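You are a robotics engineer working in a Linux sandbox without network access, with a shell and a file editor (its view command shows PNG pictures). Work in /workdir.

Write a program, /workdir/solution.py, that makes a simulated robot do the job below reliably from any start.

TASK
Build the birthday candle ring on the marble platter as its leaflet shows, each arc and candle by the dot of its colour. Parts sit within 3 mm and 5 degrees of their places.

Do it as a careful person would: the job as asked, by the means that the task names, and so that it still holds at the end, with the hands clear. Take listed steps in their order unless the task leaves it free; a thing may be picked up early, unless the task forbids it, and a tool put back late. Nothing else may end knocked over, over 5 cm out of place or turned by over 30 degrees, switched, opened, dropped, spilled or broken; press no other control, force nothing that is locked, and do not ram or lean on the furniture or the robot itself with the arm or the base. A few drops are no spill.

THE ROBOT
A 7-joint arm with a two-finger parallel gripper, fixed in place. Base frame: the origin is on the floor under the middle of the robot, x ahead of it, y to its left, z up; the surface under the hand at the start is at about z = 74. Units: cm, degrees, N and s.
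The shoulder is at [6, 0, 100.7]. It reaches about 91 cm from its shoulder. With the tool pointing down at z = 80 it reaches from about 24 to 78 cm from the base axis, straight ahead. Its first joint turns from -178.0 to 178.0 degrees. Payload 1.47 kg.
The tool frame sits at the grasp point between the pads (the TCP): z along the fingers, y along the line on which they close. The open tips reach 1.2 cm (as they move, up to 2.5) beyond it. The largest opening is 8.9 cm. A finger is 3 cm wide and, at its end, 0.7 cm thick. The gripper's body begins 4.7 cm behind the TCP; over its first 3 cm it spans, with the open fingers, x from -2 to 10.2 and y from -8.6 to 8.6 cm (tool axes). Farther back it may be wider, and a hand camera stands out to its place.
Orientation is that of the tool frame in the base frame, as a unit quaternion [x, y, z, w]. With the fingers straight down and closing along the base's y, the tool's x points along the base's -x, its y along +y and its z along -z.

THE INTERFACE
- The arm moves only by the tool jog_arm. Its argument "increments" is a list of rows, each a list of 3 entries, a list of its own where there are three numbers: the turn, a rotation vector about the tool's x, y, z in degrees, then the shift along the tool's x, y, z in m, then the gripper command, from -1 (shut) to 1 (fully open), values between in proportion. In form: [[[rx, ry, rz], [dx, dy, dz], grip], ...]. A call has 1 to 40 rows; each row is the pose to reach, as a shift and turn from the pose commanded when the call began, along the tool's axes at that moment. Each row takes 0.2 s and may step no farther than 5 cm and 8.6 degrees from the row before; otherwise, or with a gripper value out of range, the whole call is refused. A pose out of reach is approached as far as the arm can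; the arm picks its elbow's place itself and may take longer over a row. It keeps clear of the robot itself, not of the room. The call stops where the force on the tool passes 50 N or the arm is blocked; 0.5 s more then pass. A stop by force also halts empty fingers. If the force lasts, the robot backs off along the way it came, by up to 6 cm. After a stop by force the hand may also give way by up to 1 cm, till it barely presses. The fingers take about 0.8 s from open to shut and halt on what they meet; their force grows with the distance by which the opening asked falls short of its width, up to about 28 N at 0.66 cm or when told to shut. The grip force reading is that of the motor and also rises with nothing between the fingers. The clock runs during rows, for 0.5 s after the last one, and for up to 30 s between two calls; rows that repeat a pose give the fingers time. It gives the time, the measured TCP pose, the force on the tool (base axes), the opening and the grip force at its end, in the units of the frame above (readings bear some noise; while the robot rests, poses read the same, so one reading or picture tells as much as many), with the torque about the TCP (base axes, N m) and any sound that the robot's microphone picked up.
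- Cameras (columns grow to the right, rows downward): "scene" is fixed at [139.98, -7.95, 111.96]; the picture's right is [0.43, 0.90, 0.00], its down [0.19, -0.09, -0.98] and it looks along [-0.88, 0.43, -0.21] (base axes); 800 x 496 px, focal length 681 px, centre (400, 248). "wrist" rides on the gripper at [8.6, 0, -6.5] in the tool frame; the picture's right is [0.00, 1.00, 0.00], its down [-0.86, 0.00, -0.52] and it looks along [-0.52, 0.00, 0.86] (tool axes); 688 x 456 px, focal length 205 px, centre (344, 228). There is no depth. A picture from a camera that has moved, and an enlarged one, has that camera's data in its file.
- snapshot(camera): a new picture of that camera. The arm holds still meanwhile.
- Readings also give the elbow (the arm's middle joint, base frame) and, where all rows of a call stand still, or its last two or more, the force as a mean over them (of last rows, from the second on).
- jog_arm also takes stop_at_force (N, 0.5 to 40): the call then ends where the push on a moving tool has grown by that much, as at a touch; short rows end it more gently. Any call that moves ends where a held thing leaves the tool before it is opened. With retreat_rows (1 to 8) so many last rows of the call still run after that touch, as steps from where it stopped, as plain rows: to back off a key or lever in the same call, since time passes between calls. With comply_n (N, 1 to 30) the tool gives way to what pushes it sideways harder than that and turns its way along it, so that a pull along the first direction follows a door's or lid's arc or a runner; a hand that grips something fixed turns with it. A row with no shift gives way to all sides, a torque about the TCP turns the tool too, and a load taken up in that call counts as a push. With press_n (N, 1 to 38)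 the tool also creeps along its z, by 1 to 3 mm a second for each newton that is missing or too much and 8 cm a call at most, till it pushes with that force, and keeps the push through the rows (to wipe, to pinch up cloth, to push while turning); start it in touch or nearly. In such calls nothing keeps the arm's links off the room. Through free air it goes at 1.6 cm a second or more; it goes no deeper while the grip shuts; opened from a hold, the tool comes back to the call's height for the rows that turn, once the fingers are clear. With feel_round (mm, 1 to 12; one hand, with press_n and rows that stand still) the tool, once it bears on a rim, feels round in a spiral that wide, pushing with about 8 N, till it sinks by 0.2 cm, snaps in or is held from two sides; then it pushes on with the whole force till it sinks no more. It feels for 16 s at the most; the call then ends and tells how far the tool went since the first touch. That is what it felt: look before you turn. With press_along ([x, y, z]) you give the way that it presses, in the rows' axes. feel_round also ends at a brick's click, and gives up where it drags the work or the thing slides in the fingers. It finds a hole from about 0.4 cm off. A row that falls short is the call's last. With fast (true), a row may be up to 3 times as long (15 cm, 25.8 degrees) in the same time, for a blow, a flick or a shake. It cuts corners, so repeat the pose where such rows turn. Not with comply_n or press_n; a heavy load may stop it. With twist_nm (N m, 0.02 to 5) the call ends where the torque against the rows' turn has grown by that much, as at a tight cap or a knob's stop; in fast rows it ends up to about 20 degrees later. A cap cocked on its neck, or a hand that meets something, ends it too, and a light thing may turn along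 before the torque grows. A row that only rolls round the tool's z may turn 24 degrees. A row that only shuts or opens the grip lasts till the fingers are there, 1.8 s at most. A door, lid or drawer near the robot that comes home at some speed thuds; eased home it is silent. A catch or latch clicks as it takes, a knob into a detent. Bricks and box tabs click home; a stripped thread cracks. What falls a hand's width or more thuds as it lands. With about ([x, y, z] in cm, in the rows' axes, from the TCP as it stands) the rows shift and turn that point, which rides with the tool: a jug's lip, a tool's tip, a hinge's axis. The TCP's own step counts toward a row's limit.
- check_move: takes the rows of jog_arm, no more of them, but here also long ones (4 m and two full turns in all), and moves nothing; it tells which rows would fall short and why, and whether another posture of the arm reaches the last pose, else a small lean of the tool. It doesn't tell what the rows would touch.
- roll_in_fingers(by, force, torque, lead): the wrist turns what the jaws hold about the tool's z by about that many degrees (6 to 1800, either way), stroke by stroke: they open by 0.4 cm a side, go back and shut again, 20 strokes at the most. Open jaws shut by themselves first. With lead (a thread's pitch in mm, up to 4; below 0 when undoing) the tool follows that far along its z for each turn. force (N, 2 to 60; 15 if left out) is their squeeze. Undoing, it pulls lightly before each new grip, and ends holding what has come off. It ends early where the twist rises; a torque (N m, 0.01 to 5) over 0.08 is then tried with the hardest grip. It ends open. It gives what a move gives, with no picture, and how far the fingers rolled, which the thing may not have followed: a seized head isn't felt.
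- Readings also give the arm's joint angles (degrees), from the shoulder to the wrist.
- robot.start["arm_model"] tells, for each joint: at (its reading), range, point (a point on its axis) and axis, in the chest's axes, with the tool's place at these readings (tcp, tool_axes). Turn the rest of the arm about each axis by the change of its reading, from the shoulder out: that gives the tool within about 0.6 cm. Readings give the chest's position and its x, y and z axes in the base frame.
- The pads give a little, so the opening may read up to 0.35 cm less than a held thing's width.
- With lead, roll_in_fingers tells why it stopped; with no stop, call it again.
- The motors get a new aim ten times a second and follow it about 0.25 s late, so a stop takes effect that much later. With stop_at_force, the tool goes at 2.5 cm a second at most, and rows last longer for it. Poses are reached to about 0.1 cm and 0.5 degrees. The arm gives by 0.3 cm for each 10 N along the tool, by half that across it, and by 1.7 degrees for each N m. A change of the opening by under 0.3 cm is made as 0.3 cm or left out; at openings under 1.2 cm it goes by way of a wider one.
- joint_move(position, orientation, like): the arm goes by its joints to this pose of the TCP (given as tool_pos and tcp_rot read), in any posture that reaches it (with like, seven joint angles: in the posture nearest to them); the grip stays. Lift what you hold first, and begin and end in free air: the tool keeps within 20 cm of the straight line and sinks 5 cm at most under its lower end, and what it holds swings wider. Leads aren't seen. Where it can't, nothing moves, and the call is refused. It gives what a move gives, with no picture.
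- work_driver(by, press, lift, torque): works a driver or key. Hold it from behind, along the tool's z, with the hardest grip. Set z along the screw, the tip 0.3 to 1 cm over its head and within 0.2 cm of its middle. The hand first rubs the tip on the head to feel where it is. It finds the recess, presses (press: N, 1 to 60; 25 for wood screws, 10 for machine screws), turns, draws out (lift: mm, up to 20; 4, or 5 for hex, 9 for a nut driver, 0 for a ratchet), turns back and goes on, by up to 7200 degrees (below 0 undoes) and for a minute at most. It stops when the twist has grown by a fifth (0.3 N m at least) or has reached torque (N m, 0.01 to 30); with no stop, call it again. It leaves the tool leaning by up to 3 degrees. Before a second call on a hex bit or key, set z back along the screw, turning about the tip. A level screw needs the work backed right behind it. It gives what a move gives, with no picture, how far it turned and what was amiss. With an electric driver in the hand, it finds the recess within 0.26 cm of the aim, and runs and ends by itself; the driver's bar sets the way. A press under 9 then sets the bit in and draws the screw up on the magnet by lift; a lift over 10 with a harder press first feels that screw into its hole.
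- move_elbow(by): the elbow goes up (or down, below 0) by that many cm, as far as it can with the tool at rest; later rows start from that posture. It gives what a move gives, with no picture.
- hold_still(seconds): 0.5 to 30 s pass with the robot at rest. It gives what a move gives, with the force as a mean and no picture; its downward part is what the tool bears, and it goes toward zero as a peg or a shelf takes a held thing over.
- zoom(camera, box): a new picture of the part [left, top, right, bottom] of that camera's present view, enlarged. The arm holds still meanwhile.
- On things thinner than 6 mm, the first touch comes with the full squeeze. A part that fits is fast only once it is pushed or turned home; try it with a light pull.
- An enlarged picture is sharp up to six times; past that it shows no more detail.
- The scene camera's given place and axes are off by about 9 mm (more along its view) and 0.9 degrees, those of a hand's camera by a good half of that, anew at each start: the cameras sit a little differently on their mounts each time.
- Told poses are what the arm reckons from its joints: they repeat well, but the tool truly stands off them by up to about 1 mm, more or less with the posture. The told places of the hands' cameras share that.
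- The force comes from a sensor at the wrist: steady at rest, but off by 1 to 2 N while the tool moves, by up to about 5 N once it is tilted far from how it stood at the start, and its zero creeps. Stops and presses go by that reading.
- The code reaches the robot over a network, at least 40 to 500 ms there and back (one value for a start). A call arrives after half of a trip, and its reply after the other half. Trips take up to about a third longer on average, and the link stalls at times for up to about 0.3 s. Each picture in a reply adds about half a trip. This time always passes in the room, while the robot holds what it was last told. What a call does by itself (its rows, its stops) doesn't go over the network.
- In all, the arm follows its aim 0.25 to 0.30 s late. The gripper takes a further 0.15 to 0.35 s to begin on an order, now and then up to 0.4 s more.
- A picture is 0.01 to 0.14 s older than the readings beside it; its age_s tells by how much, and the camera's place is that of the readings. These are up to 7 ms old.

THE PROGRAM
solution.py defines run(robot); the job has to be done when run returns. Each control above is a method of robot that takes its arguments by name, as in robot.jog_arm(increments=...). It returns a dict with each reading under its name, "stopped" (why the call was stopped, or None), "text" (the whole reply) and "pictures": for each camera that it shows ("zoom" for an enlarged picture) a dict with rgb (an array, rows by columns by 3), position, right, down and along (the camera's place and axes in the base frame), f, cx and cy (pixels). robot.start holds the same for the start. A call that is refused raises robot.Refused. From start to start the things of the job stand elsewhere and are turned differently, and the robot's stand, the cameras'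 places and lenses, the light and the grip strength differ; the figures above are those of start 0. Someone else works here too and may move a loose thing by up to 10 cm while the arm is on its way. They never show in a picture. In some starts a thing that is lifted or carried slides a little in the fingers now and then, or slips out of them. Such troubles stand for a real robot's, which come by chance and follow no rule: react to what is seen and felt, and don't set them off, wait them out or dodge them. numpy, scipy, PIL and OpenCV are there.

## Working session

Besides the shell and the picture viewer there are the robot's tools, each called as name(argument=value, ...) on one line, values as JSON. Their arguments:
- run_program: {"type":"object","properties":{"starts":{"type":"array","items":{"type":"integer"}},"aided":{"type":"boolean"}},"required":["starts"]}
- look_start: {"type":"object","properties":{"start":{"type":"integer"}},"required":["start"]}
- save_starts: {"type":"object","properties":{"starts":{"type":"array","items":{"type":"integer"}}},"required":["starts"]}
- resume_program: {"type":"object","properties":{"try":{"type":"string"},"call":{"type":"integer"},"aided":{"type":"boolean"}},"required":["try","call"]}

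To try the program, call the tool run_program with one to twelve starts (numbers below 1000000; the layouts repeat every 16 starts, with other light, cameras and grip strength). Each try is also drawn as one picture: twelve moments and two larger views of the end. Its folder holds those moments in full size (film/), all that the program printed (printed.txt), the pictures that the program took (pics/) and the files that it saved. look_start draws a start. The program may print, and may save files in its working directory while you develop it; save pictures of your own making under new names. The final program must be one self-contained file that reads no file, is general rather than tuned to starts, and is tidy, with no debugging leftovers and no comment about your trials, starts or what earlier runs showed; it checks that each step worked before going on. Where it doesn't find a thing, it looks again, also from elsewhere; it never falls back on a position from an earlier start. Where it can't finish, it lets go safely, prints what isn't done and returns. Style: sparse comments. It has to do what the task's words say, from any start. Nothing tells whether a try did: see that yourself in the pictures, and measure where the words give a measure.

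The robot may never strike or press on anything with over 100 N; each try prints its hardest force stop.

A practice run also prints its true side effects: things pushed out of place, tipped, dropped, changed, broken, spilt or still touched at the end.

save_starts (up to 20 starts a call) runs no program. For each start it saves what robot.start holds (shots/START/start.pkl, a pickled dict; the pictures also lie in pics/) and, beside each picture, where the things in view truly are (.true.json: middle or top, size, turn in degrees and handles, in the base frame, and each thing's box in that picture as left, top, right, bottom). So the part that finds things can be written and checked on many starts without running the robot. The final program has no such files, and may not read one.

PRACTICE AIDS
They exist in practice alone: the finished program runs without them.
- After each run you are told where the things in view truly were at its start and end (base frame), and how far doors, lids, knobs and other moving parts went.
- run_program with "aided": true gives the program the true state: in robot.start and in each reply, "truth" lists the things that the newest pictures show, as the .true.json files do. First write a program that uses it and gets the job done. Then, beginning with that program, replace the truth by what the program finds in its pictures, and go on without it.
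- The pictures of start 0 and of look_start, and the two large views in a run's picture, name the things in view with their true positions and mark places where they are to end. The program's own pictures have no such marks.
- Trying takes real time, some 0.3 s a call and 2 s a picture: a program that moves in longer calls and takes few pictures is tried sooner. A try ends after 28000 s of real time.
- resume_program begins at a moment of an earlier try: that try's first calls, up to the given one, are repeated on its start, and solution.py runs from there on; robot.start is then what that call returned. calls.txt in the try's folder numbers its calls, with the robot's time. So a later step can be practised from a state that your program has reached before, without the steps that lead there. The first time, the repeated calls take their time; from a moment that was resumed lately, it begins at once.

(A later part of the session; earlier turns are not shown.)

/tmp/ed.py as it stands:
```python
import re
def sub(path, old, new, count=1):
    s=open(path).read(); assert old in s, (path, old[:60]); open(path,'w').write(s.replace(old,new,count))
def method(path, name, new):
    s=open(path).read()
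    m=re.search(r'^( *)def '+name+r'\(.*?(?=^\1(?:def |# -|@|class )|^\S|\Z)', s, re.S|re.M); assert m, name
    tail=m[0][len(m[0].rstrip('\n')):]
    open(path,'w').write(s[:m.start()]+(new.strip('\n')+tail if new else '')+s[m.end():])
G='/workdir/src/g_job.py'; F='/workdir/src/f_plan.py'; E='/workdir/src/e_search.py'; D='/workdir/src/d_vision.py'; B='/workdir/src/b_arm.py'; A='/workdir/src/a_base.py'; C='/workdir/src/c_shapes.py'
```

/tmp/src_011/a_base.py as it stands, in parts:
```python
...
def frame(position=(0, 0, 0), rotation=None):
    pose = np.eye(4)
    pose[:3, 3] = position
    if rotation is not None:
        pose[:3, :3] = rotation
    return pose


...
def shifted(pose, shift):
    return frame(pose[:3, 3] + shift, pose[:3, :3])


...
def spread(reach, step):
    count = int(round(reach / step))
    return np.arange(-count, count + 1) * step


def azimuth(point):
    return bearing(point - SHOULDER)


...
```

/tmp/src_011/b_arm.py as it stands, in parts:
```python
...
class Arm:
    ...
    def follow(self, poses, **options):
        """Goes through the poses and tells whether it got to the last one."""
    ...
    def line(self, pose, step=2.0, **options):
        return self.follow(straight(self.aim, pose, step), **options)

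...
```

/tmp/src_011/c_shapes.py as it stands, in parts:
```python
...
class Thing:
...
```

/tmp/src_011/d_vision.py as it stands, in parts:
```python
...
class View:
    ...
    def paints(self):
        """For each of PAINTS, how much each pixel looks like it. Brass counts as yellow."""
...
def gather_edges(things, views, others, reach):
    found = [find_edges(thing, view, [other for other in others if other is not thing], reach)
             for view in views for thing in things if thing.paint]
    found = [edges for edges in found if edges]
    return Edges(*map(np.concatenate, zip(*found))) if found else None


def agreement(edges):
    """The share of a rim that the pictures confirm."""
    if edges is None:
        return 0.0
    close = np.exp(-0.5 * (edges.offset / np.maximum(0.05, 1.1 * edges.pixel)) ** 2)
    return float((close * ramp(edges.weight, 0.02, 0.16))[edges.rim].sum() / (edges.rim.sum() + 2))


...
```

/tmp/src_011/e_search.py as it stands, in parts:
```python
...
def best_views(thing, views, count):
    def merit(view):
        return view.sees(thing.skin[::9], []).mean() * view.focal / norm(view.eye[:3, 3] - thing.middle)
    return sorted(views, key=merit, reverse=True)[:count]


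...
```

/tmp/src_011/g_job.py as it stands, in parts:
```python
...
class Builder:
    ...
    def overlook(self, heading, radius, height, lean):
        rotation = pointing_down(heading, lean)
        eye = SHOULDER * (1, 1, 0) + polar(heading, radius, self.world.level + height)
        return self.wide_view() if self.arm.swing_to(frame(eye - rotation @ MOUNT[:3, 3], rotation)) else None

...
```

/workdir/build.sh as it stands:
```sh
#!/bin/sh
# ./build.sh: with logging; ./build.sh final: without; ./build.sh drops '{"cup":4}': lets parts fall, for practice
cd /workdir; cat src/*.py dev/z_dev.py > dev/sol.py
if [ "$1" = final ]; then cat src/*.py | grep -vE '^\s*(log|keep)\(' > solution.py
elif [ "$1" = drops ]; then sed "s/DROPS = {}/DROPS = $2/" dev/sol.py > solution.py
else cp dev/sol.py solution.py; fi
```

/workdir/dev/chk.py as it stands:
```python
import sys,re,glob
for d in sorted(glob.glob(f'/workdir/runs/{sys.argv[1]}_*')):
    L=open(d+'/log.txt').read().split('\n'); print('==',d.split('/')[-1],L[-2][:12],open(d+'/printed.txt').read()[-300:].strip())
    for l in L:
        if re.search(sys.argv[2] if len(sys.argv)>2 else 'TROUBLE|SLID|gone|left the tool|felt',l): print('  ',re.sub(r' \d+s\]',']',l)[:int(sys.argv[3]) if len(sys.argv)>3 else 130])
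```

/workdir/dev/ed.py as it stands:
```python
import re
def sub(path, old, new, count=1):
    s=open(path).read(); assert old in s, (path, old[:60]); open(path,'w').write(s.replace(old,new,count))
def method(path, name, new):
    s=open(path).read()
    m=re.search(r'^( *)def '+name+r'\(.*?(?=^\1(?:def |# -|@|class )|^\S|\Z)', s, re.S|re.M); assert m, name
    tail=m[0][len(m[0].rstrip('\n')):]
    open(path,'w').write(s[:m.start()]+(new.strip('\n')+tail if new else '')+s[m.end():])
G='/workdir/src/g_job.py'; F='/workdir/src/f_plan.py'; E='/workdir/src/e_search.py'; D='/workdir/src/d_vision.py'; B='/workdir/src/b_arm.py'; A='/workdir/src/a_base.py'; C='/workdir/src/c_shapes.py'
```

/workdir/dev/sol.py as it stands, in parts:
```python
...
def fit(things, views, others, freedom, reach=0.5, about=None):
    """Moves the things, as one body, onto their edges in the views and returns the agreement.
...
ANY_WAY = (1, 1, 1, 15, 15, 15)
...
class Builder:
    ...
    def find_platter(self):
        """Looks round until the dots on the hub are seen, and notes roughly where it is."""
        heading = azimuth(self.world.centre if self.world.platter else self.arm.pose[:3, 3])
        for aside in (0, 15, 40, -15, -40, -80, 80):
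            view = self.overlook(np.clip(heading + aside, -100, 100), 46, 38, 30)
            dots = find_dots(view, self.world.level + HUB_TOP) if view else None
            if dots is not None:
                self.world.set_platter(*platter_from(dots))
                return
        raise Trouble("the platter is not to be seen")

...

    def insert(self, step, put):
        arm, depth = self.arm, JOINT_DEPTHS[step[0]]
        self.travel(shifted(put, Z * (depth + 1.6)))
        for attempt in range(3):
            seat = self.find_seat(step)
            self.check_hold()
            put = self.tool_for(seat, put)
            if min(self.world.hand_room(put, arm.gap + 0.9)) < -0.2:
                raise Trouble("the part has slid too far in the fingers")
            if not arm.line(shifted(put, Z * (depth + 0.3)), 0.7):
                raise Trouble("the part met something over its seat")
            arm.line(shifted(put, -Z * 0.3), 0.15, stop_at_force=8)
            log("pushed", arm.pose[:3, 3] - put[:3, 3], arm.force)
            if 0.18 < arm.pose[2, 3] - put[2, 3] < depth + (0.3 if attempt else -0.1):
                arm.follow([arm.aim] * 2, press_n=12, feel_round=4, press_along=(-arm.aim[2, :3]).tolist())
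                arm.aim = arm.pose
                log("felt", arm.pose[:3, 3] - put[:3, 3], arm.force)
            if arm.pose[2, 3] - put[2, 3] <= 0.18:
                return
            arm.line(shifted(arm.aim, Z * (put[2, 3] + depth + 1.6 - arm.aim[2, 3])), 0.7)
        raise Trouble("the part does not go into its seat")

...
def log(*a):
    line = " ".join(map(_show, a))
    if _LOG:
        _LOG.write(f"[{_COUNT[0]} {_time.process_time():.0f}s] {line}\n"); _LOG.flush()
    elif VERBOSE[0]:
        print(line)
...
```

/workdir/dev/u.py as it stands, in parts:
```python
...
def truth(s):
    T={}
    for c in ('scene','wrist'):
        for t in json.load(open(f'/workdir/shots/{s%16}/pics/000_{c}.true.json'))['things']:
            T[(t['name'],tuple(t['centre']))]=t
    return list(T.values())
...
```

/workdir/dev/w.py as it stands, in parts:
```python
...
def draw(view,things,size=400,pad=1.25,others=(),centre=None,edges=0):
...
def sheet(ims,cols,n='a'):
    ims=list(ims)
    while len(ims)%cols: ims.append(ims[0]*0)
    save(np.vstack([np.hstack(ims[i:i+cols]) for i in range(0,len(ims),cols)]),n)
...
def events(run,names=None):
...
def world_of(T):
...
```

```bash
cd /workdir && ls runs/011_start27/pics | head -30 | tr '\n' ' '; cat mont.py | head -20; cat dev/w.py | head -70; cat dev/u.py | head -40
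```

```text
000_scene.json 000_scene.png 000_wrist.json 000_wrist.png 007_wrist.json 007_wrist.png 009_wrist.json 009_wrist.png 011_wrist.json 011_wrist.png 014_wrist.json 014_wrist.png 016_wrist.json 016_wrist.png 018_wrist.json 018_wrist.png 021_wrist.json 021_wrist.png 028_wrist.json 028_wrist.png 030_wrist.json 030_wrist.png 032_wrist.json 032_wrist.png 035_wrist.json 035_wrist.png 040_zoom.json 040_zoom.png 046_zoom.json 046_zoom.png import sys
from PIL import Image, ImageDraw
def mont(out, files, cols=2, scale=1.0):
    ims=[Image.open(f).convert('RGB') for f in files]
    w=int(max(i.width for i in ims)*scale); h=int(max(i.height for i in ims)*scale)
    rows=(len(ims)+cols-1)//cols
    M=Image.new('RGB',(w*cols,h*rows))
    for k,(i,f) in enumerate(zip(ims,files)):
        if scale!=1: i=i.resize((int(i.width*scale),int(i.height*scale)),Image.LANCZOS)
        ImageDraw.Draw(i).text((3,3),f.split('/')[-1],fill=(255,0,255))
        M.paste(i,((k%cols)*w,(k//cols)*h))
    M.save(out)
if __name__=='__main__':
    mont(sys.argv[1],sys.argv[4:],int(sys.argv[2]),float(sys.argv[3]))
from u import load,glob,truth,SURVEYS,np,save
from sol import *
import pickle,time
def lens3():
    m=np.load('/workdir/dev/cal3.npy'); L=Lens(); L.offset=frame(m[:3],turn(np.degrees(m[3:6]))); return L
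def draw(view,things,size=400,pad=1.25,others=(),centre=None,edges=0):
    t=things[0] if centre is None else centre
    px=view.project(t.skin); lo,hi=px.min(0),px.max(0); c=(lo+hi)/2; h=(hi-lo).max()/2*pad; k=size/2/h
    M=np.array([[k,0,size/2-k*c[0]],[0,k,size/2-k*c[1]]])
    im=cv2.warpAffine(view.rgb,M,(size,size),flags=cv2.INTER_CUBIC)
    for t in things:
        p,o,_,rim=outline(t,view,300); seen=view.sees(p,[x for x in list(others)+list(things) if x is not t])
        for q,r,s in zip(view.project(p),rim,seen):
            if s: cv2.circle(im,tuple(np.round((M@[*q,1])*8).astype(int).tolist()),6,(0,255,255) if r else (255,0,255),-1,cv2.LINE_AA,3)
    return im
def sheet(ims,cols,n='a'):
    ims=list(ims)
    while len(ims)%cols: ims.append(ims[0]*0)
    save(np.vstack([np.hstack(ims[i:i+cols]) for i in range(0,len(ims),cols)]),n)
def true_thing(t):
    n=t['name']; c=np.array(t['centre']); R=turn(Z*t['yaw'])
    if 'arc' in n: return Thing('arc',n.split()[0],frame(c-R@[4.25,4.9,1],R))
    if 'rack' in n: return Thing('rack','wood',frame(c-Z,R))
    if 'cup' in n: return Thing('cup','yellow',frame([*c[:2],t['foot_top_z'][0]],R))
    if 'candle' in n: return Thing('candle',n.split()[0],frame([*c[:2],t['foot_top_z'][0]],R))
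    if 'stem' in n: return Thing('stem','cream',frame([*c[:2],t['foot_top_z'][0]],R))
    if 'hat' in n: return Thing('hat','red',frame([*c[:2],t['foot_top_z'][0]],R))
    if 'platter' in n: return Thing('hub','wood',frame([*c[:2],74],R))
def survey(s):
    off,white,hub,q=pickle.load(open('/workdir/dev/cals.pkl','rb'))[s]; L=Lens(); L.offset=off; L.white=white
    V=[View(load(f),L,8.88) for f in sorted(glob.glob(f'/workdir/runs/005_start{s}/pics/*wrist.png'))[2:]]
    P=shifted(hub,-Z*3.2)
    K=[Thing('marble',None,P),Thing('hub','wood',P)]+[Thing('dot',c,P@frame(polar(a,4.2,3.2))) for c,a in zip(COLOURS,q)]+[Thing('pin','yellow',P@frame(polar(a+27,7.7,2))) for a in q]
    return V,P,K
LEAF={1:(16.6,84.1,-9),2:(22.6,78.4,11),4:(73.7,-32.3,-94),6:(74.1,-25.8,-81),7:(73.9,-31.8,-93),10:(23.7,76.7,-1),11:(74.0,-11.6,-91),12:(17.4,75.2,0),13:(71.5,-27.3,-91),14:(29.1,79.1,-4),15:(37.2,77.8,-1),0:(26.5,77.9,5)}
def events(run,names=None):
    def un(v):
        if isinstance(v,list): return [un(x) for x in v]
        if isinstance(v,tuple) and len(v) and isinstance(v[0],str) and v[0]=='view':
            o=View.__new__(View); o.__dict__.update(v[1]); o.rgb=cv2.imdecode(v[2],1); o.lens=Lens(); o.lens.__dict__.update(v[3]); return o
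        if isinstance(v,tuple) and len(v) and isinstance(v[0],str) and v[0]=='thing': return Thing(*v[1:])
        return v
    import types
    for n,c,k in pickle.load(open(glob.glob(f'/workdir/runs/{run}/events.pkl')[0],'rb')):
        if names is None or n in names: yield types.SimpleNamespace(name=n,call=c,**{a:un(b) for a,b in k.items()})

def world_of(T):
    W=World(); P=[t for t in T if t.kind=='hub'][0].pose
    W.set_platter(P,[round(bearing(apply(inverse(P),t.middle))) for t in T if t.kind=='dot'])
    W.fixtures=[t for t in T if t.kind in('rack','leaflet')]
    for t in T:
        if t.kind in SITES:
            st=[s for s in STEPS if s[0]==t.kind and misplacement(t,W.seat(s))[0]<.3]
            if st: W.seated[st[0]]=t
            else: W.loose.append(t)
    return W
def lying(kind,paint,spot,b,tilt):
    R=turn(Z*b)@turn(Y*tilt); t=Thing(kind,paint,frame(spot-R@SHAPES[kind].middle,R)); t.pose=shifted(t.pose,Z*(spot[2]-t.skin[:,2].min())); return t
def brief(t,P):
    if not P: return '--'
    p=P[0]; a,b=[tilt_and_twist(x) for x in (t.pose@p.hold,p.put)]
    return f'{p.cost:.0f}(w{p.site.width} {norm(a[0]):.0f},{norm(b[0]):.0f})'
import numpy as np, json, glob, cv2
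from PIL import Image
from scipy.spatial.transform import Rotation as Ro
from scipy.optimize import least_squares
from scipy import ndimage as ndi
np.set_printoptions(precision=3,suppress=True,linewidth=160)
def load(f):
    f=f.replace('.png','').replace('.json','')
    d=json.load(open(f+'.json')); d['rgb']=np.array(Image.open(f+'.png').convert('RGB'))
    d['c']=np.array(d['position']); d['C']=Ro.from_matrix(np.array([d['right'],d['down'],d['along']]).T).as_matrix(); d['name']=f.split('/')[-1]
    return d
def cam(d,m):
    return d['c']+d['C']@m[:3], d['C']@Ro.from_rotvec(m[3:6]).as_matrix()
def proj(d,m,P):
    c,C=cam(d,m); q=(np.atleast_2d(P)-c)@C
    return q[:,:2]/q[:,2:]*d['f']+[d['cx']-.5,d['cy']-.5]
def back(d,m,uv,z):
    c,C=cam(d,m); uv=np.atleast_2d(uv); r=np.c_[(uv-[d['cx']-.5,d['cy']-.5])/d['f'],np.ones(len(uv))]@C.T
    return c+r*((z-c[2])/r[:,2])[:,None]
def ortho(d,m,o,ex,ey,w,h,s):
    X,Y=np.meshgrid(np.arange(-w*s,w*s)/s,-np.arange(-h*s,h*s)/s)
    P=np.array(o)+X[...,None]*np.array(ex)+Y[...,None]*np.array(ey)
    uv=proj(d,m,P.reshape(-1,3)).reshape(X.shape+(2,)).astype(np.float32)
    return cv2.remap(d['rgb'],uv[...,0],uv[...,1],cv2.INTER_CUBIC)
def grid(im,w,h,s,step=1,x0=0,y0=0):
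    im=im.copy(); o=im.copy()
    for x in np.arange(np.ceil((x0-w)/step)*step,x0+w,step):
        u=int(round((x-x0+w)*s)); cv2.line(im,(u,0),(u,im.shape[0]),(0,255,255),1); cv2.putText(o,f'{x:g}',(u+2,12),0,.4,(0,0,255)); cv2.putText(im,f'{x:g}',(u+2,12),0,.4,(0,0,255))
    for y in np.arange(np.ceil((y0-h)/step)*step,y0+h,step):
        v=int(round((h-(y-y0))*s)); cv2.line(im,(0,v),(im.shape[1],v),(0,255,255),1); cv2.putText(o,f'{y:g}',(2,v-2),0,.4,(0,0,255)); cv2.putText(im,f'{y:g}',(2,v-2),0,.4,(0,0,255))
    return cv2.addWeighted(im,.35,o,.65,0)
def save(im,n='a'): Image.fromarray(im).save(f'/workdir/v/{n}.png')
def rz(a): return Ro.from_euler('z',a,degrees=True).as_matrix()
def truth(s):
    T={}
    for c in ('scene','wrist'):
        for t in json.load(open(f'/workdir/shots/{s%16}/pics/000_{c}.true.json'))['things']:
            T[(t['name'],tuple(t['centre']))]=t
    return list(T.values())
SURVEYS=(1,2,4,5,6,10,11,12,13,14,15,16)
```

```bash
cd /workdir && p=runs/011_start27/pics; python3 mont.py v/a.png 2 0.8 $p/011_wrist.png $p/021_wrist.png $p/028_wrist.png $p/035_wrist.png
```

```text
(no output)
```

View /workdir/v/a.png

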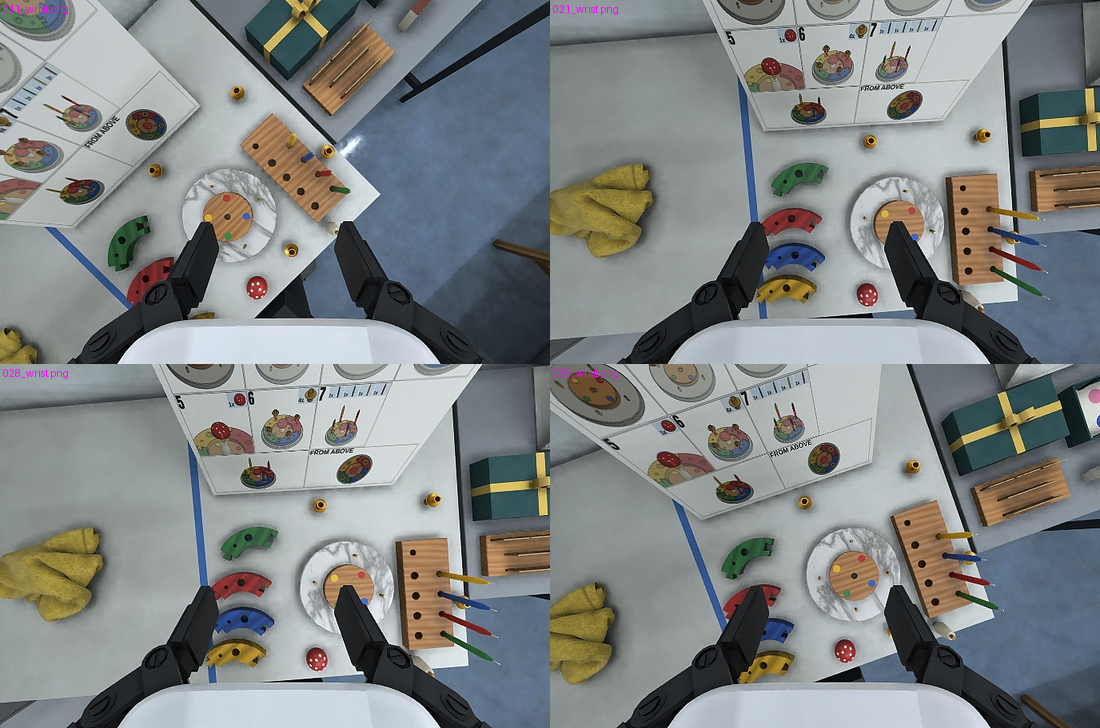

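```bash
cd /workdir/dev && python3 - <<'E'
from ed import *
sub(G,'''        heading = azimuth(self.world.centre if self.world.platter else self.arm.pose[:3, 3])
        for aside in (0, 15, 40, -15, -40, -80, 80):
            view = self.overlook(np.clip(heading + aside, -100, 100), 46, 38, 30)
''','''        likeliest = 0.7 * azimuth(self.arm.pose[:3, 3])
        for heading in sorted(spread(100, 20), key=lambda heading: abs(heading - likeliest)):
            view = self.overlook(heading, 46, 38 - 4 * (self.setbacks % 3), 18)
''')
sub(G,'''    def insert(self, step, put):''','''    def push_home(self, put, feel_below):
        """Pushes the held part down for as long as it sinks, and feels round where it then stands on a rim."""
        arm, height = self.arm, np.inf
        while 0.18 < arm.pose[2, 3] - put[2, 3] < height - 0.1:
            height = arm.pose[2, 3] - put[2, 3]
            arm.line(shifted(put, -Z * 0.3), 0.15, stop_at_force=8)
            log("pushed", arm.pose[:3, 3] - put[:3, 3], arm.force)
        if 0.18 < arm.pose[2, 3] - put[2, 3] < feel_below:
            arm.follow([arm.aim] * 2, press_n=12, feel_round=3, press_along=(-arm.aim[2, :3]).tolist())
            arm.aim = arm.pose
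            log("felt", arm.pose[:3, 3] - put[:3, 3], arm.force, arm.reply["contact_force"], arm.reply.get("the tool went since the first touch"))
        return arm.pose[2, 3] - put[2, 3] <= 0.18

    def insert(self, step, put):''')
sub(G,'''            arm.line(shifted(put, -Z * 0.3), 0.15, stop_at_force=8)
            log("pushed", arm.pose[:3, 3] - put[:3, 3], arm.force)
            if 0.18 < arm.pose[2, 3] - put[2, 3] < depth + (0.3 if attempt else -0.1):
                arm.follow([arm.aim] * 2, press_n=12, feel_round=4, press_along=(-arm.aim[2, :3]).tolist())
                arm.aim = arm.pose
                log("felt", arm.pose[:3, 3] - put[:3, 3], arm.force)
            if arm.pose[2, 3] - put[2, 3] <= 0.18:
                return
''','''            if self.push_home(put, depth + (0.3 if attempt else -0.1)):
                return
''')
E
cd /workdir; grep -A1 -E '^(124|149|173) ' runs/011_start22/calls.txt | tr '\n' ' '; ./build.sh; python3 -c "import solution"
```

```text
124 185.7 s jog_arm 125 189.0 s jog_arm -- 149 223.6 s jog_arm 150 229.3 s jog_arm -- 173 258.9 s jog_arm 174 262.2 s jog_arm 
```

run_program(starts=[17,19,21,26,29,31])

```text
start 17: the program ran to its end; ended at 578 s after 464 calls; force stops 0; side effects: none; picture: runs/015_start17/film.png
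truly, at the start (base frame, cm): round marble platter middle [22.5, 52.5, 75.7], turned 0.0 degrees; red wooden arc middle [0.9, 52.9, 75.0], turned 45.0 degrees; brass candle cup middle [16.5, 35.1, 75.4], turned 10.0 degrees; red candle middle [44.0, 42.1, 80.0], turned -3.0 degrees; yellow wooden arc middle [0.3, 37.1, 75.0], turned 44.0 degrees; brass candle cup middle [34.5, 30.6, 75.4], turned 174.0 degrees; yellow candle middle [44.5, 51.2, 80.0], turned -3.0 degrees; green wooden arc middle [-1.9, 61.4, 75.0], turned 41.0 degrees; brass candle cup middle [37.2, 64.0, 75.4], turned 49.0 degrees; green candle middle [43.7, 37.5, 80.0], turned -3.0 degrees; blue wooden arc middle [-1.6, 43.6, 75.0], turned 49.0 degrees; brass candle cup middle [48.7, 34.8, 75.4], turned 177.0 degrees; blue candle middle [44.3, 46.6, 80.0], turned -3.0 degrees; toadstool stem middle [24.2, 67.7, 76.9], turned 9.0 degrees; toadstool hat middle [23.7, 34.2, 75.2], turned 22.0 degrees; candle rack middle [41.5, 46.9, 75.0], turned -3.0 degrees
truly, at the end (base frame, cm): round marble platter middle [22.5, 52.5, 75.7], turned 0.0 degrees; red wooden arc middle [26.8, 57.4, 77.0], turned -1.0 degrees; brass candle cup middle [17.0, 47.2, 78.0], turned 12.0 degrees; red candle middle [28.1, 58.1, 82.5], turned 12.0 degrees; yellow wooden arc middle [17.6, 56.8, 77.0], turned 90.0 degrees; brass candle cup middle [28.0, 47.1, 78.0], turned -171.0 degrees; yellow candle middle [17.1, 58.0, 82.5], turned 29.0 degrees; green wooden arc middle [18.2, 47.6, 77.0], turned 180.0 degrees; brass candle cup middle [28.1, 58.0, 78.0], turned 58.0 degrees; green candle middle [17.0, 47.2, 82.5], turned 28.0 degrees; blue wooden arc middle [27.4, 48.3, 77.0], turned -90.0 degrees; brass candle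 cup middle [17.1, 58.0, 78.0], turned 99.0 degrees; blue candle middle [28.0, 47.2, 82.5], turned 8.0 degrees; toadstool stem middle [22.5, 52.6, 79.0], turned 43.0 degrees; toadstool hat middle [22.6, 52.6, 82.3], turned 22.0 degrees; candle rack middle [41.5, 46.9, 75.0], turned -3.0 degrees

start 19: the program ran to its end; ended at 709 s after 446 calls; force stops 0; side effects: none; picture: runs/015_start19/film.png
truly, at the start (base frame, cm): round marble platter middle [17.4, 49.2, 75.7], turned -1.0 degrees; red wooden arc middle [-7.2, 47.9, 75.0], turned 57.0 degrees; brass candle cup middle [23.9, 32.7, 75.4], turned -5.0 degrees; red candle middle [40.3, 38.3, 80.0], turned 0.0 degrees; yellow wooden arc middle [-3.2, 31.8, 75.0], turned 42.0 degrees; brass candle cup middle [45.0, 44.1, 75.4], turned -127.0 degrees; yellow candle middle [40.3, 47.5, 80.0], turned 0.0 degrees; green wooden arc middle [-5.6, 56.4, 75.0], turned 43.0 degrees; brass candle cup middle [44.9, 26.6, 75.4], turned 59.0 degrees; green candle middle [40.3, 33.7, 80.0], turned 0.0 degrees; blue wooden arc middle [-7.1, 39.0, 75.0], turned 43.0 degrees; brass candle cup middle [32.8, 60.2, 75.4], turned -31.0 degrees; blue candle middle [40.3, 42.9, 80.0], turned 0.0 degrees; toadstool stem middle [35.0, 26.4, 76.9], turned -118.0 degrees; toadstool hat middle [9.8, 32.3, 75.2], turned 66.0 degrees; candle rack middle [37.5, 43.0, 75.0], turned 0.0 degrees
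truly, at the end (base frame, cm): round marble platter middle [17.4, 49.2, 75.7], turned -1.0 degrees; red wooden arc middle [21.8, 54.1, 77.0], turned -2.0 degrees; brass candle cup middle [12.1, 54.9, 78.0], turned 16.0 degrees; red candle middle [23.0, 54.7, 82.5], turned 17.0 degrees; yellow wooden arc middle [12.6, 53.7, 77.0], turned 89.0 degrees; brass candle cup middle [22.8, 43.8, 78.0], turned 127.0 degrees; yellow candle middle [12.2, 55.0, 82.5], turned 41.0 degrees; green wooden arc middle [13.1, 44.5, 77.0], turned 178.0 degrees; brass candle cup middle [11.9, 44.1, 78.0], turned 41.0 degrees; green candle middle [11.9, 44.1, 82.5], turned 26.0 degrees; blue wooden arc middle [22.3, 44.9, 77.0], turned -91.0 degrees; brass candle cup middle [23.0, 54.7, 78.0], turned -20.0 degrees; blue candle middle [22.8, 43.8, 82.5], turned 15.0 degrees; toadstool stem middle [17.5, 49.3, 79.0], turned -121.0 degrees; toadstool hat middle [17.4, 49.3, 82.3], turned 68.0 degrees; candle rack middle [37.5, 43.0, 75.0], turned 0.0 degrees

start 21: the program ran to its end; ended at 757 s after 450 calls; force stops 0; side effects: none; picture: runs/015_start21/film.png
truly, at the start (base frame, cm): round marble platter middle [27.5, 54.1, 75.7], turned -9.0 degrees; red wooden arc middle [5.9, 52.9, 75.0], turned 45.0 degrees; brass candle cup middle [42.1, 31.7, 75.4], turned -156.0 degrees; red candle middle [50.3, 43.3, 80.0], turned 0.0 degrees; yellow wooden arc middle [5.9, 37.1, 75.0], turned 46.0 degrees; brass candle cup middle [52.8, 32.7, 75.3], turned -175.0 degrees; yellow candle middle [50.3, 52.5, 80.0], turned 0.0 degrees; green wooden arc middle [5.9, 62.6, 75.0], turned 40.0 degrees; brass candle cup middle [44.7, 47.9, 76.0], turned 0.0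 degrees; green candle middle [50.3, 38.7, 80.0], turned 0.0 degrees; blue wooden arc middle [3.6, 44.5, 75.0], turned 37.0 degrees; brass candle cup middle [54.5, 47.3, 75.4], turned -109.0 degrees; blue candle middle [50.3, 47.9, 80.0], turned 0.0 degrees; toadstool stem middle [48.6, 67.3, 76.9], turned -121.0 degrees; toadstool hat middle [32.4, 36.5, 75.2], turned 51.0 degrees
truly, at the end (base frame, cm): round marble platter middle [27.5, 54.1, 75.7], turned -9.0 degrees; red wooden arc middle [32.5, 58.3, 77.0], turned -9.0 degrees; brass candle cup middle [23.0, 60.4, 78.0], turned -109.0 degrees; red candle middle [33.8, 58.7, 82.5], turned 15.0 degrees; yellow wooden arc middle [23.3, 59.1, 77.0], turned 81.0 degrees; brass candle cup middle [32.1, 47.9, 78.0], turned 120.0 degrees; yellow candle middle [23.0, 60.4, 82.5], turned 33.0 degrees; green wooden arc middle [22.5, 49.9, 77.0], turned 171.0 degrees; brass candle cup middle [21.3, 49.6, 78.0], turned 53.0 degrees; green candle middle [21.3, 49.6, 82.5], turned 28.0 degrees; blue wooden arc middle [31.7, 49.1, 77.0], turned -99.0 degrees; brass candle cup middle [33.8, 58.7, 78.0], turned 149.0 degrees; blue candle middle [32.1, 47.9, 82.5], turned 5.0 degrees; toadstool stem middle [27.5, 54.1, 79.0], turned -97.0 degrees; toadstool hat middle [27.6, 54.2, 82.3], turned 54.0 degrees; candle rack middle [47.5, 48.0, 75.0], turned 0.0 degrees

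start 26: the program ran to its end; ended at 640 s after 479 calls; force stops 0; side effects: none; picture: runs/015_start26/film.png
truly, at the start (base frame, cm): round marble platter middle [32.5, 47.5, 75.7], turned 0.0 degrees; red wooden arc middle [11.2, 50.2, 75.0], turned 54.0 degrees; brass candle cup middle [43.9, 31.4, 75.4], turned -173.0 degrees; red candle middle [55.3, 38.3, 80.0], turned 0.0 degrees; yellow wooden arc middle [10.6, 33.0, 75.0], turned 44.0 degrees; brass candle cup middle [45.0, 24.9, 75.4], turned -121.0 degrees; yellow candle middle [55.3, 47.5, 80.0], turned 0.0 degrees; green wooden arc middle [7.9, 56.0, 75.0], turned 51.0 degrees; brass candle cup middle [24.7, 30.4, 75.4], turned 39.0 degrees; green candle middle [55.3, 33.7, 80.0], turned 0.0 degrees; blue wooden arc middle [11.9, 39.2, 75.0], turned 54.0 degrees; brass candle cup middle [59.1, 26.5, 75.4], turned -132.0 degrees; blue candle middle [55.3, 42.9, 80.0], turned 0.0 degrees; toadstool stem middle [60.8, 32.9, 76.9], turned 172.0 degrees; toadstool hat middle [33.4, 29.3, 75.2], turned 14.0 degrees; candle ring leaflet middle [23.7, 76.7, 87.3], turned -1.0 degrees
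truly, at the end (base frame, cm): round marble platter middle [32.5, 47.5, 75.7], turned 0.0 degrees; red wooden arc middle [36.8, 52.4, 77.0], turned 0.0 degrees; brass candle cup middle [27.2, 42.2, 78.0], turned -151.0 degrees; red candle middle [38.1, 53.1, 82.5], turned 14.0 degrees; yellow wooden arc middle [27.6, 51.8, 77.0], turned 90.0 degrees; brass candle cup middle [38.1, 53.0, 78.0], turned -91.0 degrees; yellow candle middle [27.1, 53.1, 82.5], turned 27.0 degrees; green wooden arc middle [28.3, 42.7, 77.0], turned 180.0 degrees; brass candle cup middle [27.1, 53.1, 78.0], turned 52.0 degrees; green candle middle [27.2, 42.2, 82.5], turned 17.0 degrees; blue wooden arc middle [37.4, 43.3, 77.0], turned -90.0 degrees; brass candle cup middle [38.0, 42.1, 78.0], turned -170.0 degrees; blue candle middle [38.0, 42.1, 82.5], turned 4.0 degrees; toadstool stem middle [32.6, 47.5, 79.0], turned 62.0 degrees; toadstool hat middle [32.5, 47.6, 82.3], turned 40.0 degrees; candle rack middle [52.5, 43.0, 75.0], turned 0.0 degrees

start 29: the program ran to its end; ended at 840 s after 606 calls; force stops 0; side effects: none; picture: runs/015_start29/film.png
truly, at the start (base frame, cm): round marble platter middle [44.2, -23.7, 75.7], turned -86.0 degrees; red wooden arc middle [43.3, -2.6, 75.0], turned -51.0 degrees; brass candle cup middle [26.6, -50.6, 75.4], turned 84.0 degrees; red candle middle [39.3, -46.5, 80.0], turned -87.0 degrees; yellow wooden arc middle [27.3, -1.2, 75.0], turned -45.0 degrees; brass candle cup middle [21.7, -34.4, 75.4], turned -169.0 degrees; yellow candle middle [48.5, -46.1, 80.0], turned -87.0 degrees; green wooden arc middle [54.7, 2.5, 75.0], turned -20.0 degrees; brass candle cup middle [28.6, -32.1, 75.4],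 turned -111.0 degrees; green candle middle [34.7, -46.8, 80.0], turned -87.0 degrees; blue wooden arc middle [34.2, -2.9, 75.0], turned -55.0 degrees; brass candle cup middle [28.8, -24.6, 75.4], turned 167.0 degrees; blue candle middle [43.9, -46.3, 80.0], turned -87.0 degrees; toadstool stem middle [59.6, -41.1, 75.6], turned -70.0 degrees; toadstool hat middle [24.7, -17.0, 75.2], turned 128.0 degrees; candle ring leaflet middle [71.5, -27.3, 87.3], turned -91.0 degrees
truly, at the end (base frame, cm): round marble platter middle [44.2, -23.7, 75.7], turned -86.0 degrees; red wooden arc middle [49.4, -27.7, 77.0], turned -86.0 degrees; brass candle cup middle [39.2, -29.5, 78.0], turned 46.0 degrees; red candle middle [50.1, -28.9, 82.5], turned -78.0 degrees; yellow wooden arc middle [48.2, -18.5, 77.0], turned 3.0 degrees; brass candle cup middle [50.0, -28.9, 78.0], turned -143.0 degrees; yellow candle middle [49.4, -18.0, 82.5], turned -79.0 degrees; green wooden arc middle [39.1, -19.8, 77.0], turned 94.0 degrees; brass candle cup middle [38.5, -18.7, 78.0], turned -91.0 degrees; green candle middle [38.6, -18.7, 82.5], turned -77.0 degrees; blue wooden arc middle [40.3, -28.9, 77.0], turned -177.0 degrees; brass candle cup middle [49.4, -18.0, 78.0], turned -157.0 degrees; blue candle middle [39.2, -29.5, 82.5], turned -91.0 degrees; toadstool stem middle [44.2, -23.7, 79.0], turned 92.0 degrees; toadstool hat middle [44.3, -23.7, 82.3], turned 148.0 degrees; candle rack middle [43.9, -43.5, 75.0], turned -87.0 degrees

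start 31: the program ran to its end; ended at 1110 s after 585 calls; force stops 0; side effects: none; picture: runs/015_start31/film.png
truly, at the start (base frame, cm): round marble platter middle [37.5, 47.5, 75.7], turned 0.0 degrees; red wooden arc middle [13.8, 48.5, 75.0], turned 60.0 degrees; brass candle cup middle [65.5, 28.6, 75.4], turned 25.0 degrees; red candle middle [60.3, 38.3, 80.0], turned 0.0 degrees; yellow wooden arc middle [14.9, 32.1, 75.0], turned 44.0 degrees; brass candle cup middle [49.8, 56.7, 75.3], turned 42.0 degrees; yellow candle middle [60.3, 47.5, 80.0], turned 0.0 degrees; green wooden arc middle [15.9, 56.7, 75.0], turned 54.0 degrees; brass candle cup middle [40.8, 28.9, 75.4], turned -109.0 degrees; green candle middle [60.3, 33.7, 80.0], turned 0.0 degrees; blue wooden arc middle [13.8, 37.8, 75.0], turned 45.0 degrees; brass candle cup middle [59.1, 62.9, 75.4], turned -32.0 degrees; blue candle middle [60.3, 42.9, 80.0], turned 0.0 degrees; toadstool stem middle [66.4, 43.7, 76.9], turned -1.0 degrees; toadstool hat middle [29.1, 32.4, 75.2], turned 4.0 degrees; candle rack middle [57.5, 43.0, 75.0], turned 0.0 degrees
truly, at the end (base frame, cm): round marble platter middle [37.5, 47.5, 75.7], turned 0.0 degrees; red wooden arc middle [41.8, 52.4, 77.0], turned 0.0 degrees; brass candle cup middle [32.1, 42.1, 78.0], turned -12.0 degrees; red candle middle [43.1, 53.0, 82.5], turned 13.0 degrees; yellow wooden arc middle [32.6, 51.8, 77.0], turned 90.0 degrees; brass candle cup middle [43.1, 53.0, 78.0], turned -66.0 degrees; yellow candle middle [32.1, 53.0, 82.5], turned 2.0 degrees; green wooden arc middle [33.3, 42.6, 77.0], turned 180.0 degrees; brass candle cup middle [32.1, 53.0, 78.0], turned -94.0 degrees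; green candle middle [32.1, 42.1, 82.5], turned 13.0 degrees; blue wooden arc middle [42.4, 43.3, 77.0], turned -90.0 degrees; brass candle cup middle [43.0, 42.1, 78.0], turned -41.0 degrees; blue candle middle [43.0, 42.2, 82.5], turned -5.0 degrees; toadstool stem middle [37.6, 47.5, 79.0], turned -121.0 degrees; toadstool hat middle [29.1, 32.4, 75.2], turned 4.0 degrees; candle rack middle [57.5, 43.0, 75.0], turned 0.0 degrees
Not done: toadstool hat (the part is not to be seen).
```

```bash
cd /workdir && python3 dev/chk.py 015 'TROUBLE|gone|left the tool|felt' 120; grep -E 'hat|calibrated' runs/015_start31/log.txt | cut -c1-150 | head; grep -h 'found <red hat' runs/01[15]_*/log.txt | awk '{print $NF}' | sort -n | tr '\n' ' '
```

```text
== 015_start17 [464 78s] sw 
   [74] TROUBLE [('arc', 'red')] the part is not where it was seen
   [285] TROUBLE [('cup', 'yellow')] the part is not to be seen
== 015_start19 [446 54s] sw 
   [65] felt [-0.07,-0.16,-0.02] [0.4,-3.79,7.03] [-0.2, -0.6, 0.8] [-0.12, -0.24, -0.99]
   [158] felt [0.01,-0.08,-0.04] [-0.39,-3.24,6.53] [0.1, -0.7, 0.6] [-0.03, -0.08, -0.89]
   [175] STOP stopped in row 9: the held thing left the tool; the commanded pose is now the measured one [0.0,-0.2,-0.3]
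   [175] TROUBLE [('hat', None)] stopped in row 9: the held thing left the tool; the commanded pose is now the measured one
== 015_start21 [450 75s] sw 
   [53] TROUBLE [('arc', 'yellow')] the part is not where it was seen
== 015_start26 [479 72s] sw 
   [158] felt [-0.0,-0.04,-0.08] [-1.2,-2.91,5.83] [0.0, -0.4, 0.2] [-0.05, -0.1, -0.93]
   [214] gone <green candle [55.43,33.68,74.57] t0.2 b-113> 0.19
   [214] TROUBLE [('cup', 'yellow')] something next to the part has been moved
   [252] gone <green candle [55.43,33.65,74.57] t0.1 b-152> 0.20
   [252] TROUBLE [('cup', 'yellow')] something next to the part has been moved
== 015_start29 [606 144s] s 
   [82] STOP stopped in row 9: the held thing left the tool; the commanded pose is now the measured one [0.0,-0.2,-0.2]
   [82] TROUBLE [('arc', 'red')] stopped in row 9: the held thing left the tool; the commanded pose is now the measured one
   [115] TROUBLE [('arc', 'red')] the part is not to be seen
   [169] TROUBLE [('arc', 'red')] the fingers did not close on the part
   [220] felt [-0.0,0.03,-0.08] [-0.5,0.69,6.91] [-0.3, -0.2, 0.6] [-0.05, 0.13, -1.01]
   [298] TROUBLE [('stem', None)] the part could only be laid down elsewhere
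== 015_start31 [585 282s] s Not done: toadstool hat (the part is not to be seen).
   [161] TROUBLE [('hat', None)] the part is not to be seen
   [193] TROUBLE [('hat', None)] the part is not to be seen
   [225] TROUBLE [('hat', None)] the part is not to be seen
   [257] TROUBLE [('hat', None)] the part is not to be seen
   [289] TROUBLE [('hat', None)] the part is not to be seen
   [321] TROUBLE [('hat', None)] the part is not to be seen
[47 1s] calibrated [37.45,47.48,74.03]r[0.0,0.0,135.0] [0.03,0.03,0.03,0.04,0.02,0.03,0.04,0.03,0.04,0.08] [-0.2,0.13,-0.09]r[0.2,-0.7,-0.2]
[161 52s] TROUBLE [('hat', None)] the part is not to be seen
[193 84s] TROUBLE [('hat', None)] the part is not to be seen
[225 117s] TROUBLE [('hat', None)] the part is not to be seen
[257 151s] TROUBLE [('hat', None)] the part is not to be seen
[289 181s] TROUBLE [('hat', None)] the part is not to be seen
[321 215s] TROUBLE [('hat', None)] the part is not to be seen
0.86 0.92 0.93 0.93 0.93 0.93 0.93 0.94 0.94 0.94 0.95 0.95 0.95 0.95 0.95 0.96 0.97 0.97 0.97 0.98 0.99 0.99 1.00 
```

```bash
cd /workdir/dev && export OMP_NUM_THREADS=1 OPENBLAS_NUM_THREADS=1 && cat > t20.py <<'E'
from w import *
e=next(events('015_start31',['survey']))
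W=world_of(e.things)
hat=Thing('hat','red',frame((29.1,32.4,W.level)))
V=best_views(hat,e.views,6)
print([round(agreement(gather_edges([hat],[v],W.things,0.1)),2) for v in V], V[0].lens.white)
print(fit([hat],V,W.things,ANY_WAY,0.8),hat.pose[:3,3],hat.tilt)
ims=[draw(v,[hat],200,1.8) for v in V]
import copy
for v in V:
    u=copy.copy(v); u.rgb=np.uint8(np.dstack([v.paints[1],v.paints[0],v.paints[4]])*255); ims.append(draw(u,[hat],200,1.8))
sheet(ims,6)
E
python3 t20.py
```

```text
[0.77, 0.77, 0.65, 0.68, 0.73, 0.79] [164.  160.5 156. ]
0.7715491240141297 [29.128 32.417 73.917] 10.552910128019237
```

View /workdir/v/a.png

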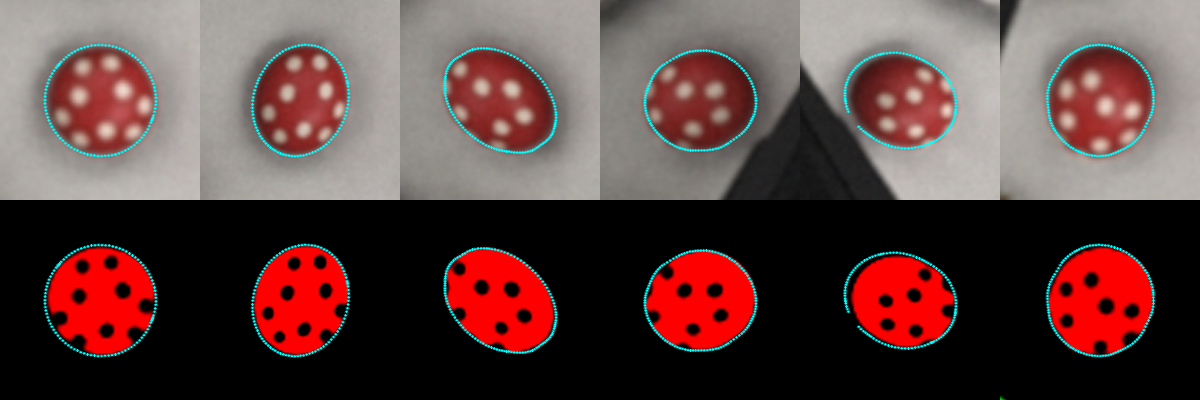

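```bash
cd /workdir/dev && export OMP_NUM_THREADS=1 OPENBLAS_NUM_THREADS=1 && ls ../shots | wc -l; python3 - <<'E'
from u import *
print(sorted({(t['name'],tuple(t['size'])) for s in range(16) for t in truth(s) if 'hat' in t['name'] or 'stem' in t['name']}))
E
cat t16.py; grep -E 'found <yellow cup|found <cream|TROUBLE' ../runs/015_start17/log.txt | cut -c1-100; grep -E 'red arc|TROUBLE|gap' ../runs/015_start29/log.txt | head -16| cut -c1-130
```

```text
16
[('toadstool hat', (5.0, 5.0, 2.4)), ('toadstool stem', (2.8, 2.8, 5.9))]
from w import *
import sys,sol
sol.VERBOSE[0]=len(sys.argv)>2
for e in events(sys.argv[1],('survey',)):
    t0=time.time(); V=e.views; L=V[0].lens
    for v in V: v.lens=L
    K=[t for t in e.things if t.kind in('marble','hub','dot','pin')]; c=K[0].pose[:3,3]
    K+=[t for t in e.things if t.kind in SITES and norm((t.pose[:3,3]-c)[:2])<8 and t.tilt<.01]
    lf=find_leaflet(V,c); S=Search(V,c,46,K+[lf]); S.find('rack','wood')
    need=[(s[0],paint_of(s)) for s in STEPS]
    for t in K:
        if (t.kind,t.paint) in need: need.remove((t.kind,t.paint))
    out=[]
    for k,p in sorted(need,key=lambda s:SEARCH_ORDER.index(s[0])):
        t=S.find(k,p)
        if t is None or k=='cup': out.append(sol._show(t) if t else f'NO {p} {k}')
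    print(e.call,*out,round(time.time()-t0))
[46 12s] found <yellow cup [16.5,35.05,74.0] t0.0 b-154> 0.99
[46 12s] found <yellow cup [34.56,30.57,74.0] t0.0 b141> 0.99
[46 12s] found <yellow cup [37.22,64.0,74.0] t0.0 b68> 0.95
[46 13s] found <yellow cup [48.78,34.72,74.0] t0.0 b28> 0.92
[46 13s] found <cream stem [24.17,67.75,74.0] t0.0 b-98> 0.88
[74 16s] TROUBLE [('arc', 'red')] the part is not where it was seen
[104 25s] found <yellow cup [16.48,35.09,74.0] t0.0 b-71> 1.01
[104 25s] found <yellow cup [34.55,30.58,74.0] t0.0 b-146> 1.01
[104 26s] found <yellow cup [37.22,64.02,74.0] t0.0 b58> 0.97
[104 37s] found <cream stem [24.17,67.73,74.0] t0.0 b175> 0.88
[285 50s] TROUBLE [('cup', 'yellow')] the part is not to be seen
[315 64s] found <yellow cup [48.75,34.78,74.0] t0.0 b3> 0.94
[47 10s] found <red arc [36.78,-2.32,74.04] t0.0 b-51> 0.91
[57 18s] gap 4.37 [-0.16,-0.08,0.13]
[72 19s] PLAN <red arc [36.78,-2.32,74.04] t0.0 b-51> ('arc', 'red') 6.17 5.89 [0.0,85.0] [0.0,77.0]
[75 19s] look <red arc [36.79,-2.33,74.04] t0.0 b-51> 0.83 [0.02,-0.01,-0.0]
[79 19s] gap 4.37 [-0.26,0.15,0.07]
[82 19s] TROUBLE [('arc', 'red')] stopped in row 9: the held thing left the tool; the commanded pose is now the measured one
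[115 53s] TROUBLE [('arc', 'red')] the part is not to be seen
[147 64s] found <red arc [51.82,-7.61,83.16] t68.6 b108> 0.84
[159 70s] examined 0.73 <red arc [51.92,-7.64,83.0] t67.6 b109> 0.16 <red arc [44.01,-10.64,72.45] t107.9 b-75>
[161 70s] PLAN <red arc [51.92,-7.64,83.0] t67.6 b109> ('arc', 'red') 24.66 4.79 [63.0,-53.0] [7.0,98.0]
[165 70s] look <red arc [51.87,-7.64,82.97] t67.8 b109> 0.69 [-0.04,0.01,-0.03]
[169 71s] gap 2.04 [-0.6,1.27,1.71]
[169 71s] TROUBLE [('arc', 'red')] the fingers did not close on the part
[202 80s] found <red arc [42.39,-13.07,74.04] t0.0 b2> 0.84
[204 90s] PLAN <red arc [42.39,-13.07,74.04] t0.0 b2> ('arc', 'red') 5.36 5.89 [0.0,-27.0] [0.0,-92.0]
[207 90s] look <red arc [42.45,-13.13,74.04] t0.0 b2> 0.88 [0.06,-0.06,-0.0]
```

```bash
cd /workdir/dev && export OMP_NUM_THREADS=1 OPENBLAS_NUM_THREADS=1 && cat > t20.py <<'E'
from w import *
import copy
ims=[]
e=next(events('015_start26',['gone']))
v=e.view; ims.append(draw(v,[e.thing],200,1.5)); u=copy.copy(v); u.rgb=np.uint8(np.dstack([v.paints[1],v.paints[3],v.paints[4]])*255); ims.append(draw(u,[e.thing],200,1.5))
ims.append(draw(v,[],200,1.5,centre=e.thing))
ims+= [ims[0]*0]*3
e=list(events('015_start29',['survey']))[1:3]
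W=world_of(e[1].things)
l=[x for x in events('015_start29',['look']) if x.thing.paint=='red'][1]
for v in best_views(l.thing,e[0].views,6): ims.append(draw(v,[l.thing],200,1.8))
sheet(ims,6)
E
python3 t20.py
```

```text
(no output)
```

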